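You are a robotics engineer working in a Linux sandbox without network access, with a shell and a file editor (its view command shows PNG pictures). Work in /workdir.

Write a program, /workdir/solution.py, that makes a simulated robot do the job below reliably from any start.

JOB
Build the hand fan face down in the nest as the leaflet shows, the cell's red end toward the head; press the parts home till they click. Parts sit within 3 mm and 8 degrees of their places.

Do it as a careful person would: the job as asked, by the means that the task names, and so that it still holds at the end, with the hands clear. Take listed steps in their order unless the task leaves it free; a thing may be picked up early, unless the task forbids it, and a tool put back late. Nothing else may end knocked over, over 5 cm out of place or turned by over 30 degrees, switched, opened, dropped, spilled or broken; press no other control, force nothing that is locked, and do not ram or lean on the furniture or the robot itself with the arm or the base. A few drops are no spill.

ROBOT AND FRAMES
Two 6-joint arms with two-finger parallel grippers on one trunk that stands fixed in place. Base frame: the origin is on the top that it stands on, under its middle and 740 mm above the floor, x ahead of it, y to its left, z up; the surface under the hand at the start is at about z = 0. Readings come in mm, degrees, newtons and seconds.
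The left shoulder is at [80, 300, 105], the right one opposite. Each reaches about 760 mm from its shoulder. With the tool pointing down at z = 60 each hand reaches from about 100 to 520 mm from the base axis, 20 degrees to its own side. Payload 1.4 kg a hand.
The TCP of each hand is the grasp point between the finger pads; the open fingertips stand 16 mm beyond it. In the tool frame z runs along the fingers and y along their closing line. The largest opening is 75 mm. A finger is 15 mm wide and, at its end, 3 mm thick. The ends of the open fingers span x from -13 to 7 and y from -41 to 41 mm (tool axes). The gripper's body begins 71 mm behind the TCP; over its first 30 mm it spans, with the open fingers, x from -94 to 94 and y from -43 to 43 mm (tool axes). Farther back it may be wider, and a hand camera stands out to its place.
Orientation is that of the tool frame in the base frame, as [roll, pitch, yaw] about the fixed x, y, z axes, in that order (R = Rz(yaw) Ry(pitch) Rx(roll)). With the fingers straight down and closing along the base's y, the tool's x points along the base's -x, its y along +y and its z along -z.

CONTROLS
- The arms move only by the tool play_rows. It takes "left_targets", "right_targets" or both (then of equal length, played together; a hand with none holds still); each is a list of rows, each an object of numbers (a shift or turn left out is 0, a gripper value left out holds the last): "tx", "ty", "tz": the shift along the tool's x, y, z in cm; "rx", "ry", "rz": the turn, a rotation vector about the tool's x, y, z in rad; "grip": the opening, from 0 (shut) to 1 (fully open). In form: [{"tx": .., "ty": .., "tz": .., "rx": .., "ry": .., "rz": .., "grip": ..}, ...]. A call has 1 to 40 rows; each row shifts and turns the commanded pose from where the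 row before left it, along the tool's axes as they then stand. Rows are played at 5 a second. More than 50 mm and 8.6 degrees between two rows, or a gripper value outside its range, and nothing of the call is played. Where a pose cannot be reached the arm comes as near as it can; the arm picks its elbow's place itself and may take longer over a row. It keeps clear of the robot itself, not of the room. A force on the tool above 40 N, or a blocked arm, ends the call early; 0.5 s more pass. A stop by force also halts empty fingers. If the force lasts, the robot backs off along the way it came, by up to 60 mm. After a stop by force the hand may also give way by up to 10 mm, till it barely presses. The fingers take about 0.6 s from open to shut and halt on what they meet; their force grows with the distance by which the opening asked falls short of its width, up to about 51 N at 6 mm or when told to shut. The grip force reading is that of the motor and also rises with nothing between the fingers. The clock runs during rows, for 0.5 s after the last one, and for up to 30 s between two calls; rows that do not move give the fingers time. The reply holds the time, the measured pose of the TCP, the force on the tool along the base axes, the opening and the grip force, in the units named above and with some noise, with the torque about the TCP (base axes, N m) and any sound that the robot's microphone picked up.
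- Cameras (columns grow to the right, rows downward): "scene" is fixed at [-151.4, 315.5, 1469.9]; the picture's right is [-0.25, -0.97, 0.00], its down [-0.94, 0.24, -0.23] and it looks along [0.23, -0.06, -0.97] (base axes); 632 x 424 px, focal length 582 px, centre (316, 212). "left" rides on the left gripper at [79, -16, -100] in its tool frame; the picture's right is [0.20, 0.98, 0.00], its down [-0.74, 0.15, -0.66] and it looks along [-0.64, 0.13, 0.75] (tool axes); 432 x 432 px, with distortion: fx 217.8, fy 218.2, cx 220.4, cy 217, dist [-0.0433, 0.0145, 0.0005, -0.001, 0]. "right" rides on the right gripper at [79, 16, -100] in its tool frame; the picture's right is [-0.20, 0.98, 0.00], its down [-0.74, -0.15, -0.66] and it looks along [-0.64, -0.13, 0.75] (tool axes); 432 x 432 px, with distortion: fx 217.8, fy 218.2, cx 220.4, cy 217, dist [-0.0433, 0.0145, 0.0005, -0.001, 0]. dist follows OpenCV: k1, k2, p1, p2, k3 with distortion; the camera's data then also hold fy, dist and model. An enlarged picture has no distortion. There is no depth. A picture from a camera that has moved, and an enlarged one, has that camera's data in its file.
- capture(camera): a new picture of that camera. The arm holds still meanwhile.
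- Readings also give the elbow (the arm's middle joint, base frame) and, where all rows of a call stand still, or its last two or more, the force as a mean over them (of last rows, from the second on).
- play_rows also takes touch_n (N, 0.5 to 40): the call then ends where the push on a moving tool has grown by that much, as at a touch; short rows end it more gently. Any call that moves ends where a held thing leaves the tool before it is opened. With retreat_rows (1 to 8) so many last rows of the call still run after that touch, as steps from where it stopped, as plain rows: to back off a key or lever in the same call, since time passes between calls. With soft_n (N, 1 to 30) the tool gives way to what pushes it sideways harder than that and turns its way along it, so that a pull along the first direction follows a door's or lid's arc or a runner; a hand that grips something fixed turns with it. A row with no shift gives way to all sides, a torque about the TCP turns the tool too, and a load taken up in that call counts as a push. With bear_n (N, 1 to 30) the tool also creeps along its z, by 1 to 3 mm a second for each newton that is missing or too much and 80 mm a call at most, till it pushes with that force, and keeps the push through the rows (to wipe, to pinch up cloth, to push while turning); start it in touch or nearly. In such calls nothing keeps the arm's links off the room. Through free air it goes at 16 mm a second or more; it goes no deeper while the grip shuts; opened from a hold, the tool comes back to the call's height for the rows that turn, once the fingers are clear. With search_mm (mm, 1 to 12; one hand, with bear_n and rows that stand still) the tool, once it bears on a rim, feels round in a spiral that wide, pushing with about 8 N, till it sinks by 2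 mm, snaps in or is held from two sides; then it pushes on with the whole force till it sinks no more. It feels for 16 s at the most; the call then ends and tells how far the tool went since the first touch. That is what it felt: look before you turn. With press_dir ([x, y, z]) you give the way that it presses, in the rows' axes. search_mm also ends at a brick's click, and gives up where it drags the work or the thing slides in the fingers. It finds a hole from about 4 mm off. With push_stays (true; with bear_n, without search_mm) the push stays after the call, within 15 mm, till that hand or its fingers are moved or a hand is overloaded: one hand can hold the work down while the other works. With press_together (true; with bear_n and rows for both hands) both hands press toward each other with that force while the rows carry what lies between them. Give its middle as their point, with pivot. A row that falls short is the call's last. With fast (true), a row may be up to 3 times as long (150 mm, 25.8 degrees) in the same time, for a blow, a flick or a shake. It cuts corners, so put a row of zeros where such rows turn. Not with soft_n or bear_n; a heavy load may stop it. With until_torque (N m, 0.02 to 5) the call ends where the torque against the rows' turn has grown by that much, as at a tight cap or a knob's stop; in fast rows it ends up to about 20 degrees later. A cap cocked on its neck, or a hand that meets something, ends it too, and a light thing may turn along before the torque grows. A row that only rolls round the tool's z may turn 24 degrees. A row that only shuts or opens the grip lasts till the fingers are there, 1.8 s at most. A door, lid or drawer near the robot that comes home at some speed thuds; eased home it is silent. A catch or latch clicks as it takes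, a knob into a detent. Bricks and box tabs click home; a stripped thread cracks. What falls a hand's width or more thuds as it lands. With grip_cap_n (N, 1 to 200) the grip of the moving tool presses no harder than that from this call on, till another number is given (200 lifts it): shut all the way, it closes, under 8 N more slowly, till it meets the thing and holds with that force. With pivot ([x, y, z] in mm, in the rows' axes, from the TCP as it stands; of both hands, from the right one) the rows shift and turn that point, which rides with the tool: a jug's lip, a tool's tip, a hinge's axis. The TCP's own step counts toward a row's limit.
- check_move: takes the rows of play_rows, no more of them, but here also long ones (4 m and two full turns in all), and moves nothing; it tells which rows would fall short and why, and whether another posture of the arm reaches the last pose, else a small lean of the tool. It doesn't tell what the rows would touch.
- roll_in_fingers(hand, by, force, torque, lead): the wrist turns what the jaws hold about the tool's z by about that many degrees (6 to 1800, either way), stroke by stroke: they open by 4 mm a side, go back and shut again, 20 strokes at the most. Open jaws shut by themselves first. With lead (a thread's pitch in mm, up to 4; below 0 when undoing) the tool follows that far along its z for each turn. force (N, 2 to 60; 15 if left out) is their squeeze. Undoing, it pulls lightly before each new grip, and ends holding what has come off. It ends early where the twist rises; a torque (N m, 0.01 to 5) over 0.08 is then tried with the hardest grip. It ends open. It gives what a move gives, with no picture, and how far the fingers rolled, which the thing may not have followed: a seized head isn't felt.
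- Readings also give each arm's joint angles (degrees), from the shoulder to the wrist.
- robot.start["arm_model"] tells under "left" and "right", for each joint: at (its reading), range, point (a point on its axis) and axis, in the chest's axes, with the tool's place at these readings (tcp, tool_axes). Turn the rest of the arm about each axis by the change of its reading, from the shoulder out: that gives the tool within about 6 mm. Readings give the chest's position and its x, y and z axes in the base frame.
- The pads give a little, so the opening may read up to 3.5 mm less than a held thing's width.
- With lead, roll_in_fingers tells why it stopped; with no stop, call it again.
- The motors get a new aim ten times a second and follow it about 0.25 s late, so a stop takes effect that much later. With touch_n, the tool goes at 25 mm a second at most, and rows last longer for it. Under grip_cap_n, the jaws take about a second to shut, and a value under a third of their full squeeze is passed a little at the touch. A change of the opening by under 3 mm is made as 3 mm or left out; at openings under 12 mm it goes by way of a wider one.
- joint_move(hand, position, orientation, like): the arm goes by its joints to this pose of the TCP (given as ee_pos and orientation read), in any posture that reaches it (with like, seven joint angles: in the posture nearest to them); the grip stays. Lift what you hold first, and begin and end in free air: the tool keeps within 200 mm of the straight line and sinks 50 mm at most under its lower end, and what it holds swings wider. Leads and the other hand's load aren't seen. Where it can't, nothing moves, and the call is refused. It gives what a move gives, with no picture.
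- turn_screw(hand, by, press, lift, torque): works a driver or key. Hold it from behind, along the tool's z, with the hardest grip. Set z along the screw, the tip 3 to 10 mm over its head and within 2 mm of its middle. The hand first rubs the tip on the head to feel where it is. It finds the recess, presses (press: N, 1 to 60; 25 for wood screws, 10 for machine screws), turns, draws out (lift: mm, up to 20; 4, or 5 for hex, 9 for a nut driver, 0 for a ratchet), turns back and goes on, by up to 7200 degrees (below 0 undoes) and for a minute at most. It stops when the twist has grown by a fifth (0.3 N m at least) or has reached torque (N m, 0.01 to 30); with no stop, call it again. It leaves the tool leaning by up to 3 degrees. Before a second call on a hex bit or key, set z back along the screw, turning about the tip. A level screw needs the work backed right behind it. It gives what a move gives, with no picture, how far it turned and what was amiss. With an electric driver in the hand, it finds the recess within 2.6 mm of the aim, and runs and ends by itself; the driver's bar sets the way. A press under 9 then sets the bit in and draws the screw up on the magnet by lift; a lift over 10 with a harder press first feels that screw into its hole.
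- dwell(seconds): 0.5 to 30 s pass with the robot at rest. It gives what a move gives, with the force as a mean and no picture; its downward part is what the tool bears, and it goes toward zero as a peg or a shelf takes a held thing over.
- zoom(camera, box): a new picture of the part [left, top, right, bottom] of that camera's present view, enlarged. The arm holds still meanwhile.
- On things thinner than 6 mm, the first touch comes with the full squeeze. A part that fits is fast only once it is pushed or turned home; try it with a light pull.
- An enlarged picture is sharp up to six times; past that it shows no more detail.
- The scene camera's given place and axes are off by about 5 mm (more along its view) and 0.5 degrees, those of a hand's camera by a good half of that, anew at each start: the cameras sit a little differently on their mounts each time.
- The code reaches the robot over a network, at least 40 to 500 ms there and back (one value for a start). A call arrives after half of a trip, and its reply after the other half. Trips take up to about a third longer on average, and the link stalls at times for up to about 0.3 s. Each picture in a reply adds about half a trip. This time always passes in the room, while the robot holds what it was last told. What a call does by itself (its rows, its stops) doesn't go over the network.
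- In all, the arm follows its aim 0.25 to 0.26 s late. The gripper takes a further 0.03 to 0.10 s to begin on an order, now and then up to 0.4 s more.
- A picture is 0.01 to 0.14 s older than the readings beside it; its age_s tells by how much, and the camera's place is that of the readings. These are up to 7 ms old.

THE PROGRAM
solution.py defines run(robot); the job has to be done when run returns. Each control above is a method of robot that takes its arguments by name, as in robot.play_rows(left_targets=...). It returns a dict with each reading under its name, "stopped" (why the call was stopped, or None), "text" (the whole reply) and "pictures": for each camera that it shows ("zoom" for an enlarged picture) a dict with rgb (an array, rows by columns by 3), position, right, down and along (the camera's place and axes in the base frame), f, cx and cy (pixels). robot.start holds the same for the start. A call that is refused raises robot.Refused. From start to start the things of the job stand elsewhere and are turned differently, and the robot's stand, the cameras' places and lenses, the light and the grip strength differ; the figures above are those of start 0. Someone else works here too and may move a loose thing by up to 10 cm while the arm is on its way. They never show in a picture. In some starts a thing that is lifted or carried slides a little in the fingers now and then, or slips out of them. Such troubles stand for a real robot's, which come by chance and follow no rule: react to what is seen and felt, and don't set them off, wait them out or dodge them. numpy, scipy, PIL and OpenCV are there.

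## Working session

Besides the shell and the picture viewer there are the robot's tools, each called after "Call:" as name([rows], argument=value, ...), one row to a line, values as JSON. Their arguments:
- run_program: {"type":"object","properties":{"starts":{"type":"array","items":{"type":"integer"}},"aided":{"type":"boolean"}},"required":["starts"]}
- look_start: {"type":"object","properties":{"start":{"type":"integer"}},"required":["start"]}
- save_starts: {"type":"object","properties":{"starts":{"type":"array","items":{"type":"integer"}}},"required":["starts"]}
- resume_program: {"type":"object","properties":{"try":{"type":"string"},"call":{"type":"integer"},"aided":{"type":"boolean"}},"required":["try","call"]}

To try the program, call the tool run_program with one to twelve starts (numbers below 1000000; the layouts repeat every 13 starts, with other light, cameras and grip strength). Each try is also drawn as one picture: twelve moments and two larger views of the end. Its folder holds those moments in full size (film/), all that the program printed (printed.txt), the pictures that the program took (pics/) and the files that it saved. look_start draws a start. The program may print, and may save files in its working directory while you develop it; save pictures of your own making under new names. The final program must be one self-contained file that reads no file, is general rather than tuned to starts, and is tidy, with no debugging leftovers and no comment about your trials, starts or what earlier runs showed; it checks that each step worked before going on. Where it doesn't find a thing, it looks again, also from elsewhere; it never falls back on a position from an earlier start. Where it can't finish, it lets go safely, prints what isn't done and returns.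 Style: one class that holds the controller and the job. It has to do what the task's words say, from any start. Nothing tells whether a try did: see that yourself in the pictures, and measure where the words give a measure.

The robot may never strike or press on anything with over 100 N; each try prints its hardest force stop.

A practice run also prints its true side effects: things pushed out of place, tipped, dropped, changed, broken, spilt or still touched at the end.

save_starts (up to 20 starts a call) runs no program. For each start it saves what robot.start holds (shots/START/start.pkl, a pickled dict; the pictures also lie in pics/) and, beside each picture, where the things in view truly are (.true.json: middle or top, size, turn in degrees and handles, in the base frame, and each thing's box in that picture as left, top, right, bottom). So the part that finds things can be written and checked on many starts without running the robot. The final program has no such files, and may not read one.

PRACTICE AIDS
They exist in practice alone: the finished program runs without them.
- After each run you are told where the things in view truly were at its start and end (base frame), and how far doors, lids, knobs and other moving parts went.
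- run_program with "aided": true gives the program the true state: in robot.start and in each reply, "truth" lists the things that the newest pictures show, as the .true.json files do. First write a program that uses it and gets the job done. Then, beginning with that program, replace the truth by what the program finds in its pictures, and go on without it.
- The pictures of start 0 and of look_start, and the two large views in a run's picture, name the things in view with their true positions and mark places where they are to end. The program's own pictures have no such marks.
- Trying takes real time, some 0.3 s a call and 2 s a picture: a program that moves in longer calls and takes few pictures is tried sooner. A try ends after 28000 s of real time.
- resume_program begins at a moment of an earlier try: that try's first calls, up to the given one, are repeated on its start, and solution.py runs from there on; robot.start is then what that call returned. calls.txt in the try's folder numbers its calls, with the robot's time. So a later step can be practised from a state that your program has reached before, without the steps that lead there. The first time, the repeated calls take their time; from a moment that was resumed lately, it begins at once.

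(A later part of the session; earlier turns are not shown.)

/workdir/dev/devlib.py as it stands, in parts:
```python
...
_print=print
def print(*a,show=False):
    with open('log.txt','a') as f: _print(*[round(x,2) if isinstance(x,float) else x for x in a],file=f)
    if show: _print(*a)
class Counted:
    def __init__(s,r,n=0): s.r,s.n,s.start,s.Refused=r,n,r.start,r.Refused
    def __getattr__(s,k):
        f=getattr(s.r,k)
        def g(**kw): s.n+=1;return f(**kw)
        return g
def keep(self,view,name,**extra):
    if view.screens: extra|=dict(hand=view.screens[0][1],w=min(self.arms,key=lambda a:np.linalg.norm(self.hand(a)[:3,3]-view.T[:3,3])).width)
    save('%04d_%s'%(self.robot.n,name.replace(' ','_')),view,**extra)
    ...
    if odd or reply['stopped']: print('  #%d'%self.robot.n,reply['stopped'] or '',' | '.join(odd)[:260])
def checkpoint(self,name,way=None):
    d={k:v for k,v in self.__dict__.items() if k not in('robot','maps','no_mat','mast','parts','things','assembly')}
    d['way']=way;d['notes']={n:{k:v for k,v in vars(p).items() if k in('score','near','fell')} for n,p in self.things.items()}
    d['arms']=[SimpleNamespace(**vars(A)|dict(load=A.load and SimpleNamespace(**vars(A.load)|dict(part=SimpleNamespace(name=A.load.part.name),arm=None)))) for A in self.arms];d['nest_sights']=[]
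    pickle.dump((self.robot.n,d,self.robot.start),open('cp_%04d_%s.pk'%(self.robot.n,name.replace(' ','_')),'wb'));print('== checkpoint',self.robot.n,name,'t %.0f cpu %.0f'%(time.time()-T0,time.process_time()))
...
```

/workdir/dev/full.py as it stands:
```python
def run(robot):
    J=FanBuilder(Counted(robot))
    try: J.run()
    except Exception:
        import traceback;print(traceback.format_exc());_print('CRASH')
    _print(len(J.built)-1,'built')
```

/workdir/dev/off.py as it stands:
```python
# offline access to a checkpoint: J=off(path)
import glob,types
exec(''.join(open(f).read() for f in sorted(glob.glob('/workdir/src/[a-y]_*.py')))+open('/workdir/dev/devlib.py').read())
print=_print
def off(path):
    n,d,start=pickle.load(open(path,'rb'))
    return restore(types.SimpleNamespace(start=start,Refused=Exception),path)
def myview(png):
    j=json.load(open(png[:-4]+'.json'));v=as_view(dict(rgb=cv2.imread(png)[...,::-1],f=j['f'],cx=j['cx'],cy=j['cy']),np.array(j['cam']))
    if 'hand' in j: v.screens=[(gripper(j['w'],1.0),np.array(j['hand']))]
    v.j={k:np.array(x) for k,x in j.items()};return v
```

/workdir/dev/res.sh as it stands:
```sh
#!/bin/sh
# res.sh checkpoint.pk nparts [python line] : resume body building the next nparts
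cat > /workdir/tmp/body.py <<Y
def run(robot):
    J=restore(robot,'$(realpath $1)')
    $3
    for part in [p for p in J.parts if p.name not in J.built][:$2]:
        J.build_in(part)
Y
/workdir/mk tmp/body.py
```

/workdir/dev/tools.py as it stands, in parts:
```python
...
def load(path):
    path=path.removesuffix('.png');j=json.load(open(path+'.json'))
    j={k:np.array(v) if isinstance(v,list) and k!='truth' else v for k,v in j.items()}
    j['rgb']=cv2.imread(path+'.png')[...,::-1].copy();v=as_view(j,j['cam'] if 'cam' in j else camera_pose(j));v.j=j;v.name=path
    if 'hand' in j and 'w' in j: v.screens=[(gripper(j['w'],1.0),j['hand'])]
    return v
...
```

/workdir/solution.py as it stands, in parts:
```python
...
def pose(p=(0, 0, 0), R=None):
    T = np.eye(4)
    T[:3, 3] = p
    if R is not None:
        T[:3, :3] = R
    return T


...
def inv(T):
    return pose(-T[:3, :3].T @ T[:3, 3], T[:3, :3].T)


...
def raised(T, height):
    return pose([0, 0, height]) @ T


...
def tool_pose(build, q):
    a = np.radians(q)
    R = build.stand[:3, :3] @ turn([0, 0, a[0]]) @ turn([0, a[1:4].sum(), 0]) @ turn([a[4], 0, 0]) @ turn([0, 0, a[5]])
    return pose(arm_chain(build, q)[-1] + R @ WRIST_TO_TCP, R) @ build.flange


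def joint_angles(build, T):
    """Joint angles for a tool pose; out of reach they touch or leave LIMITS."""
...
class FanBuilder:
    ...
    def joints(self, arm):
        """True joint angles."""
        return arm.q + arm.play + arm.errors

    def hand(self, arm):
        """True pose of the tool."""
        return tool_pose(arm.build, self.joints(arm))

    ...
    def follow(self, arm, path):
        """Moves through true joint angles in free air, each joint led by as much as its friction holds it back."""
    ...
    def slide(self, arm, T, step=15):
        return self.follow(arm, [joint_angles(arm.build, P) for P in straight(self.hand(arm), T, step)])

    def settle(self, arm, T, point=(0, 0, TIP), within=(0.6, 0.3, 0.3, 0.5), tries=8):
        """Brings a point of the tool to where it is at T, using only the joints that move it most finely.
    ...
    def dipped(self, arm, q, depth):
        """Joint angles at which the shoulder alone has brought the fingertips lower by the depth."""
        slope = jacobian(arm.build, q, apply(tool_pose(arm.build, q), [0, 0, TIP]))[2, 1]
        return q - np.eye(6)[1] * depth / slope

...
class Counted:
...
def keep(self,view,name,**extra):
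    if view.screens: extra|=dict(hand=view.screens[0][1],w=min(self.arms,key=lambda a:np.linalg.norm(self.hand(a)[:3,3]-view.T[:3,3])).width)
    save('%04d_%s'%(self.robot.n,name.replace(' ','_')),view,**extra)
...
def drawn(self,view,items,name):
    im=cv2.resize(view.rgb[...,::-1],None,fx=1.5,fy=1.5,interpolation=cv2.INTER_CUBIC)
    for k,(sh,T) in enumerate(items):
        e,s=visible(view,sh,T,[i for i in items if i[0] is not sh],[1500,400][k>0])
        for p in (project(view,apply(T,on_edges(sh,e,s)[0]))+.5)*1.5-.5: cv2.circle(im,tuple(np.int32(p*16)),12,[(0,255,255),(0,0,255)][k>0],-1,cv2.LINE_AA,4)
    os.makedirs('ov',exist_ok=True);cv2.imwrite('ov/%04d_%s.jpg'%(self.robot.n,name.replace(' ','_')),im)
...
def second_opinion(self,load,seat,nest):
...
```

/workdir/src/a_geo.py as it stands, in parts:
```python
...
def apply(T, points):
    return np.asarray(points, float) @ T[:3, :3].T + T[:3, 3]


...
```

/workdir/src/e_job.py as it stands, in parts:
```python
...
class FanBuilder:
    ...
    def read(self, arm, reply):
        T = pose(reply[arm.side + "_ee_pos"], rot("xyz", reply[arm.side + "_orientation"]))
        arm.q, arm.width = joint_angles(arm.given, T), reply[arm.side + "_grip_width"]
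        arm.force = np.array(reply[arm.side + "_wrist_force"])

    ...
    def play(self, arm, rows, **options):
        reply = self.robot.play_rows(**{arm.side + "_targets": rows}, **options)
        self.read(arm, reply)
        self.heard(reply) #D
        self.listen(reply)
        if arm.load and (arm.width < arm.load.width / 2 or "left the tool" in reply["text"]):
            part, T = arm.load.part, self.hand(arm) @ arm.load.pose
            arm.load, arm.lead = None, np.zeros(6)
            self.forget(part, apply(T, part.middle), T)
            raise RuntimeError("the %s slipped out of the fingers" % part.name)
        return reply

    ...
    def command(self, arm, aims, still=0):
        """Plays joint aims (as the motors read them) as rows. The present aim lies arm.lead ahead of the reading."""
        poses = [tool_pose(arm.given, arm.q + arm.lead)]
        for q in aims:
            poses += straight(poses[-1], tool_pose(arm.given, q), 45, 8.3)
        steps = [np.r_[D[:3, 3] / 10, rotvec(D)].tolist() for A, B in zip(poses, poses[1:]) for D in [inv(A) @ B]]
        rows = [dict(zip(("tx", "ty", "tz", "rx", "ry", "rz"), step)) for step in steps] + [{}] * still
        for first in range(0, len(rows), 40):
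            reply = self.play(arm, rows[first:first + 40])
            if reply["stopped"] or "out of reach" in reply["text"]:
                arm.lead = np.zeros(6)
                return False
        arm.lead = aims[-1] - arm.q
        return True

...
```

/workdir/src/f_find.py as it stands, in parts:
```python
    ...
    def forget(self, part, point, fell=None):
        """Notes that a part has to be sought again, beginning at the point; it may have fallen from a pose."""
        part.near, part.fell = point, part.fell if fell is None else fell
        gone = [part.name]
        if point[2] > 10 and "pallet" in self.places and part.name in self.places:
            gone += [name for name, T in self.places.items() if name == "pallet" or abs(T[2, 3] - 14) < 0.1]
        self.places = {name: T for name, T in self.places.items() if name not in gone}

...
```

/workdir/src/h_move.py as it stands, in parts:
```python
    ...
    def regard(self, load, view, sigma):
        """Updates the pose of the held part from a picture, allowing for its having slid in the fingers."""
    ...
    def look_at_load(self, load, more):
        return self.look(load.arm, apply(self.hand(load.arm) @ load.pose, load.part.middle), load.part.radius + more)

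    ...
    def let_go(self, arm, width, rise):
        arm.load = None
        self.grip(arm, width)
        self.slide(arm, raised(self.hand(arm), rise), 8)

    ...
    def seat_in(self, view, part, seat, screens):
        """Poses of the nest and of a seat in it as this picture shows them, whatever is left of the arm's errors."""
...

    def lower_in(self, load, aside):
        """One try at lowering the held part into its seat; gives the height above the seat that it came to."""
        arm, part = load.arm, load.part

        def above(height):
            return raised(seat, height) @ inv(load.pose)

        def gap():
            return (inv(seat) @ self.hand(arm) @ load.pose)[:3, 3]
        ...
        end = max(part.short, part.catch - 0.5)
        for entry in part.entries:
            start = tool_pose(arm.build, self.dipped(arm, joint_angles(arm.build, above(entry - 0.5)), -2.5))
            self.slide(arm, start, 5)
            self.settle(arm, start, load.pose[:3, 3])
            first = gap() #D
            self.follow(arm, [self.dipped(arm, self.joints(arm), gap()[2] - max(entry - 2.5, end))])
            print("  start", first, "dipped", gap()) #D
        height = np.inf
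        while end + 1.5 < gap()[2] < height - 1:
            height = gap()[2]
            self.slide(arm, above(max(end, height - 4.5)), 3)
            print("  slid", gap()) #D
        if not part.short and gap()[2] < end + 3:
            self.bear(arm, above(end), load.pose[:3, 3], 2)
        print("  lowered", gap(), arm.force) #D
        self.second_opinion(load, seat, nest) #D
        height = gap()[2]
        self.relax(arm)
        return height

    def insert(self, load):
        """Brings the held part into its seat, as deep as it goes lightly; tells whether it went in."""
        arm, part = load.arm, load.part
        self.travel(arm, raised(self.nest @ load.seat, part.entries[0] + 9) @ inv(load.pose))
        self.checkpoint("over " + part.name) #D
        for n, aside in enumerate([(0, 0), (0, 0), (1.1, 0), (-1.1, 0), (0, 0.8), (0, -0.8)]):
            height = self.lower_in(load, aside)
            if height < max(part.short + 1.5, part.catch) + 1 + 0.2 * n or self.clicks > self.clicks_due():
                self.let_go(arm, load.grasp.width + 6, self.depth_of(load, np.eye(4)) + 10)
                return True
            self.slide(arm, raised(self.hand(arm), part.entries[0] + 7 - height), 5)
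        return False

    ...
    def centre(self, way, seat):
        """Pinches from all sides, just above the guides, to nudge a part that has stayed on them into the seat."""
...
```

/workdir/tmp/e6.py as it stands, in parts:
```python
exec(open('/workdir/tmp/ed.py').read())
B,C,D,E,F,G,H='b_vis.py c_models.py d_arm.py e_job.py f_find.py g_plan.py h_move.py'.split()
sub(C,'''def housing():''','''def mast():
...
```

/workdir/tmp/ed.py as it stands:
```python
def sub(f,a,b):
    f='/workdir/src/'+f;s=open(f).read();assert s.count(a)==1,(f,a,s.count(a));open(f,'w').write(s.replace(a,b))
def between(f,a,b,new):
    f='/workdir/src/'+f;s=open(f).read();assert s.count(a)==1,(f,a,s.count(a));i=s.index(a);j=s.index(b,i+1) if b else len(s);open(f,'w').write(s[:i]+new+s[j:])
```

View /workdir/tmp/m.png

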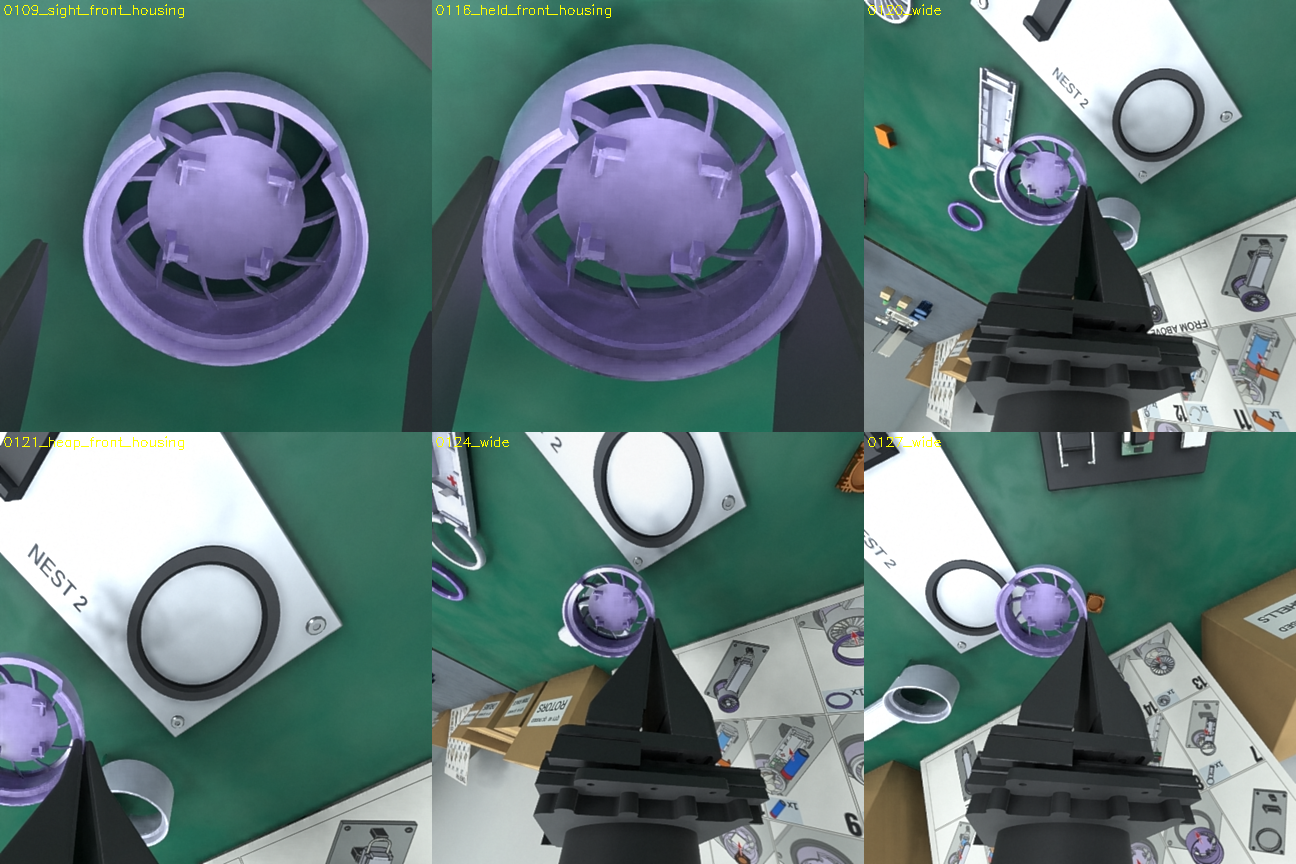

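```bash
cd /workdir && cat > tmp/e7.py <<'EOF'
exec(open('/workdir/tmp/ed.py').read())
E='e_job.py'
sub(E,'''            arm.load, arm.lead = None, np.zeros(6)
            self.forget(part, apply(T, part.middle), T)
''','''            arm.lead = np.zeros(6)
            self.forget(part, apply(T, part.middle), T)
            self.let_go(arm, arm.width + 8, 25)
''')
s=open('/workdir/dev/devlib.py').read()
s=s.replace("def g(**kw): s.n+=1;return f(**kw)","""def g(**kw):
            s.n+=1;s.pics+=k=='zoom'
            if s.pics>s.most: print('Stopped: DEV LIMIT');raise SystemExit
            return f(**kw)""").replace("class Counted:\n","class Counted:\n    pics,most=0,90\n")
s=s.replace("def checkpoint(self,name,way=None):\n","def checkpoint(self,name,way=None):\n    if name.startswith(('built','surveyed','ready')): self.robot.pics=0\n")
open('/workdir/dev/devlib.py','w').write(s)
s=open('/workdir/dev/full.py').read().replace("    except Exception:","    except SystemExit: _print('LIMIT')\n    except Exception:");open('/workdir/dev/full.py','w').write(s)
EOF
python3 tmp/e7.py; grep -n "^31[5-9] \|^32[01] " runs/032_start15/calls.txt; for s in 14 15 16 17 18; do grep -c zoom runs/033_start$s/calls.txt; done; dev/res.sh runs/033_start19/cp_0106_surveyed.pk 3 "J.robot.most=30"
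```

```text
315:315 555.0 s play_rows
316:316 556.4 s play_rows
317:317 557.8 s play_rows
318:318 559.6 s play_rows
319:319 560.0 s zoom
320:320 563.2 s play_rows
321:321 565.8 s play_rows
62
61
62
59
60
built
```

Call:
resume_program(try="033_start19", call=106)

```text
start 19: the program ran to its end; ended at 369 s after 105 calls; force stops 0; side effects: none; picture: runs/035_start19/film.png
truly, at the start (base frame, mm): front housing middle [52.0, 450.0, 13.0], turned 28.0 degrees; ceramic cooler tile middle [292.0, 411.0, 16.0], turned -106.0 degrees; round grille middle [96.0, 81.0, 6.0], turned -5.0 degrees; copper heat sink middle [397.0, 285.0, 5.0], turned 141.0 degrees; small motor middle [153.0, 247.0, 8.0], turned -16.0 degrees; small rotor middle [192.0, 500.0, 8.0], turned -48.0 degrees; bare frame middle [237.0, 26.0, 9.0], turned -159.0 degrees; driver board middle [278.0, 363.0, 19.0], turned -106.0 degrees; banded cell middle [114.0, 187.0, 9.0], turned -114.0 degrees; cell clamp middle [119.0, -80.0, 6.0], turned -72.0 degrees; wire loop middle [263.0, 315.0, 16.0], turned -106.0 degrees; open back shell middle [400.0, 26.0, 17.0], turned 9.0 degrees; trim ring middle [253.0, -127.0, 5.0], turned -68.0 degrees; parts pallet middle [278.0, 363.0, 8.0], turned -106.0 degrees; carton of trim rings middle [599.0, -345.0, 55.0], turned -88.0 degrees; hand fan leaflet middle [586.0, 170.0, 133.0], turned -86.0 degrees
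truly, at the end (base frame, mm): front housing middle [333.0, 176.0, 23.0], turned -89.0 degrees; ceramic cooler tile middle [333.0, 176.0, 18.0], turned -88.0 degrees; round grille middle [96.0, 81.0, 6.0], turned -5.0 degrees; copper heat sink middle [333.0, 176.0, 24.0], turned 90.0 degrees; small motor middle [153.0, 247.0, 8.0], turned -16.0 degrees; small rotor middle [192.0, 500.0, 8.0], turned -48.0 degrees; bare frame middle [237.0, 26.0, 9.0], turned -159.0 degrees; driver board middle [278.0, 363.0, 19.0], turned -106.0 degrees; banded cell middle [114.0, 187.0, 9.0], turned -114.0 degrees; cell clamp middle [119.0, -80.0, 6.0], turned -72.0 degrees; wire loop middle [263.0, 315.0, 16.0], turned -106.0 degrees; open back shell middle [400.0, 26.0, 17.0], turned 9.0 degrees; trim ring middle [253.0, -127.0, 5.0], turned -68.0 degrees; parts pallet middle [278.0, 363.0, 8.0], turned -106.0 degrees; hand fan leaflet middle [586.0, 170.0, 133.0], turned -86.0 degrees; carton of rotors middle [593.0, -155.0, 85.0], turned -89.0 degrees
```

```bash
cd /workdir; grep -v "settle" runs/035_start19/log.txt | cut -c1-190 | head -70
```

```text
plan front housing left direct 0.95 0
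  sight [-0.78  0.83 -0.09  0.12  0.25  0.05] 0.53 r 151.66 free z -0.03
  grip 57.7 59 off [-0.31  0.82  0.33] [-0.1   0.42  0.33]
  in hand [ 0.01  0.13 -0.86 -0.17 -0.05 -0.44] 0.44 285.0 0.48 349.65 SLID
== checkpoint 121 over front housing t 35 cpu 2
  in hand [ 0.01  0.01 -0.   -0.06 -0.04  0.03] 0.46 326.31 0.46 327.05 
  nest [ 0.6  -0.18  0.15 -0.01 -0.04 -0.06] 0.7
  start [0.3  0.75 9.61] dipped [ 0.12 -0.22  5.45]
  slid [0.62 1.12 3.68]
  slid [0.73 0.78 0.55]
  lowered [0.53 0.88 0.35] [-0.7 -0.5  4.2]
  nest [ 0.79 -0.17  0.44 -0.05 -0.14  0.01] 0.69
  visual gap [ 0.7  -0.54 -0.1 ] encoder [ 0.96 -0.53  0.22] yaw -0.1 0.48
  nest [ 0.22  0.19  0.92 -0.01 -0.22  0.04] 0.68
  placed [-0.68  0.16  0.08  0.06 -0.32 -0.33] 0.5 346.97 0.5 344.82 
== checkpoint 137 built front housing t 71 cpu 4
plan cooler tile left direct 0.94 0
  sight [ 1.64  1.26 -0.6   0.57 -0.02  0.17] 0.82 r 259.41 free z -0.58
  grip 18.9 20 off [-0.25 -0.2  -0.18] [-0.44 -0.29 -0.29]
  in hand [-0.6   0.21 -0.09  0.44 -0.8  -0.7 ] 0.74 34.32 0.76 35.35 
== checkpoint 146 over cooler tile t 92 cpu 5
  in hand [ 0.   -0.01  0.02 -0.01 -0.28 -0.04] 0.79 37.59 0.81 37.53 
  nest [ 0.62  0.19  0.45  0.02 -0.1   0.18] 0.43
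  work [ 0.29  0.78  0.06  0.   -0.01  0.14] 0.48
  start [ 1.34 -0.43  7.78] dipped [0.06 0.5  5.02]
  slid [0.91 0.78 5.13]
  lowered [0.91 0.78 5.13] [ 0.8 -1.   1.3]
  nest [ 0.71  0.19  0.54 -0.01 -0.09  0.03] 0.42
  work [-0.05  0.03  0.04 -0.   -0.02  0.15] 0.46
  visual gap [0.67 1.42 4.8 ] encoder [0.39 0.65 4.94] yaw 0.2 0.75
  nest [ 0.6   0.07  0.61 -0.08 -0.12 -0.08] 0.45
  work [-0.03  0.05  0.01  0.01 -0.01 -0.13] 0.46
  placed [ 0.11  0.17  0.25  0.39 -4.8   3.43] 0.71 38.34 0.72 45.07 
== checkpoint 165 built cooler tile t 134 cpu 7
plan heat sink left direct 0.74 0
  sight [1.96 0.53 0.12 0.17 0.07 0.14] 0.6 r 339.99 free z -0.24
  grip 18.9 20 off [ 0.43  0.73 -0.39] [-0.07  0.32 -0.31]
  in hand [ 0.24  0.11 -0.13  0.12 -0.2   0.25] 0.49 97.88 0.35 39.69 
== checkpoint 180 over heat sink t 165 cpu 8
  in hand [-0.02  0.02 -0.03  0.01 -0.11 -0.02] 0.54 116.57 0.53 113.85 
  nest [ 0.4   0.27  0.61 -0.08 -0.07  0.04] 0.47
  work [ 0.11  0.34  0.    0.01 -0.   -0.08] 0.51
  start [ 0.47 -0.13  3.87] dipped [ 0.01 -0.64  3.46]
  slid [0.32 0.13 0.25]
  lowered [ 0.25 -0.4   0.16] [ 0.7 -1.   5.5]
  nest [ 0.04 -0.32  0.04 -0.01 -0.07  0.07] 0.4
  work [-0.05 -0.01  0.01  0.   -0.02  0.33] 0.47
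  visual gap [0.32 0.5  0.47] encoder [-0.17 -0.39 -0.08] yaw -0.3 0.54
  nest [ 0.65 -0.16  0.48  0.02 -0.06  0.09] 0.4
  work [ 0.15  0.69  0.04  0.01 -0.02  0.32] 0.4
  placed [-0.11  0.57  1.1  -0.01 -0.4  -0.02] 0.6 184.3 0.6 184.5 
  #209  heard: snap
  push 14 [-1.34 -0.15 -1.88] [-1.2  1.1 17.4]
== checkpoint 211 built heat sink t 235 cpu 11
```

```bash
cd /workdir && cat > tmp/e8.py <<'EOF'
exec(open('/workdir/tmp/ed.py').read())
H='h_move.py'
between(H,'    def lower_in','        height = np.inf','''    def aim(self, load, aside):
        """Pose of the seat, shifted a little along the hand's axes, as one picture shows it with the held part."""
        arm, part = load.arm, load.part
        view = self.look_at_load(load, 28)
        self.keep(view, "hover " + part.name) #D
        self.regard(load, view, (0.15, 0.1, 0.15, 0.3, 0.5, 0.5))
        nest, seat = self.seat_in(view, part, load.seat, [(part.shape, self.hand(arm) @ load.pose)])
        self.drawn(view, [(self.assembly, nest), (part.shape, self.hand(arm) @ load.pose)], "hover " + part.name) #D
        return pose([*self.hand(arm)[:2, :2] @ aside, 0]) @ seat

    def lower_in(self, load, aside):
        """One try at lowering the held part into its seat; gives the height above the seat that it came to."""
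        arm, part = load.arm, load.part

        def above(height):
            return raised(seat, height) @ inv(load.pose)

        def before(entry):
            return tool_pose(arm.build, self.dipped(arm, joint_angles(arm.build, above(entry - 0.5)), -2.5))

        def gap():
            return (inv(seat) @ self.hand(arm) @ load.pose)[:3, 3]

        seat, end = self.aim(load, aside), max(part.short, part.catch - 0.5)
        for entry in part.entries:
            self.slide(arm, before(entry), 5)
            seat = self.aim(load, aside)
            self.settle(arm, before(entry), load.pose[:3, 3])
            first = gap() #D
            self.follow(arm, [self.dipped(arm, self.joints(arm), gap()[2] - max(entry - 2.5, end))])
            print("  start", first, "dipped", gap()) #D
''')
sub(H,'self.second_opinion(load, seat, nest) #D','self.second_opinion(load, seat, seat) #D')
sub(H,'if height < max(part.short + 1.5, part.catch) + 1 + 0.2 * n or','if height < max(part.short + 0.8, part.catch, 1.5) + 1 + 0.2 * n or')
EOF
python3 tmp/e8.py && ./mk dev/full.py && python3 - <<'EOF'
import ast,sys
try:
    import pyflakes.api as p; p.checkPath('/workdir/solution.py')
except ImportError: print('no pyflakes')
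EOF
cat > tmp/t.py <<'EOF'
exec(open('/workdir/dev/off.py').read())
# smoke test of lower_in with a replayed picture
J=off('runs/035_start19/cp_0146_over_cooler_tile.pk');arm=J.arms[0];v=myview(sorted(glob.glob('runs/035_start19/my/*hover_cooler*.png'))[0])
os.chdir('tmp')
J.look=lambda *a:v
def cmd(arm,aims,still=0): arm.q=aims[-1];return True
J.command=cmd;J.grip=lambda *a:None
print(J.lower_in(arm.load,(0,0)))
J.centre(arm.load,J.nest@arm.load.seat);print('ok')
EOF
python3 tmp/t.py | tail -4
```

```text
built
no pyflakes
      settle [-1.39  1.26 -2.22] [ 0.48  0.27 -0.    0.  ]
      settle [ 1.76 -0.72  2.28] [-0.48 -0.27 -0.    0.  ]
      settle [-1.39  1.26 -2.22] [ 0.48  0.27 -0.    0.  ]
ok
```

```bash
cd /workdir && ls && wc -l src/*
```

```text
__pycache__
dev
mk
pics
runs
shots
solution.py
src
start0
tmp
  148 src/a_geo.py
  296 src/b_vis.py
  201 src/c_models.py
  171 src/d_arm.py
  447 src/e_job.py
  210 src/f_find.py
  123 src/g_plan.py
  342 src/h_move.py
    4 src/z_run.py
 1942 total
```

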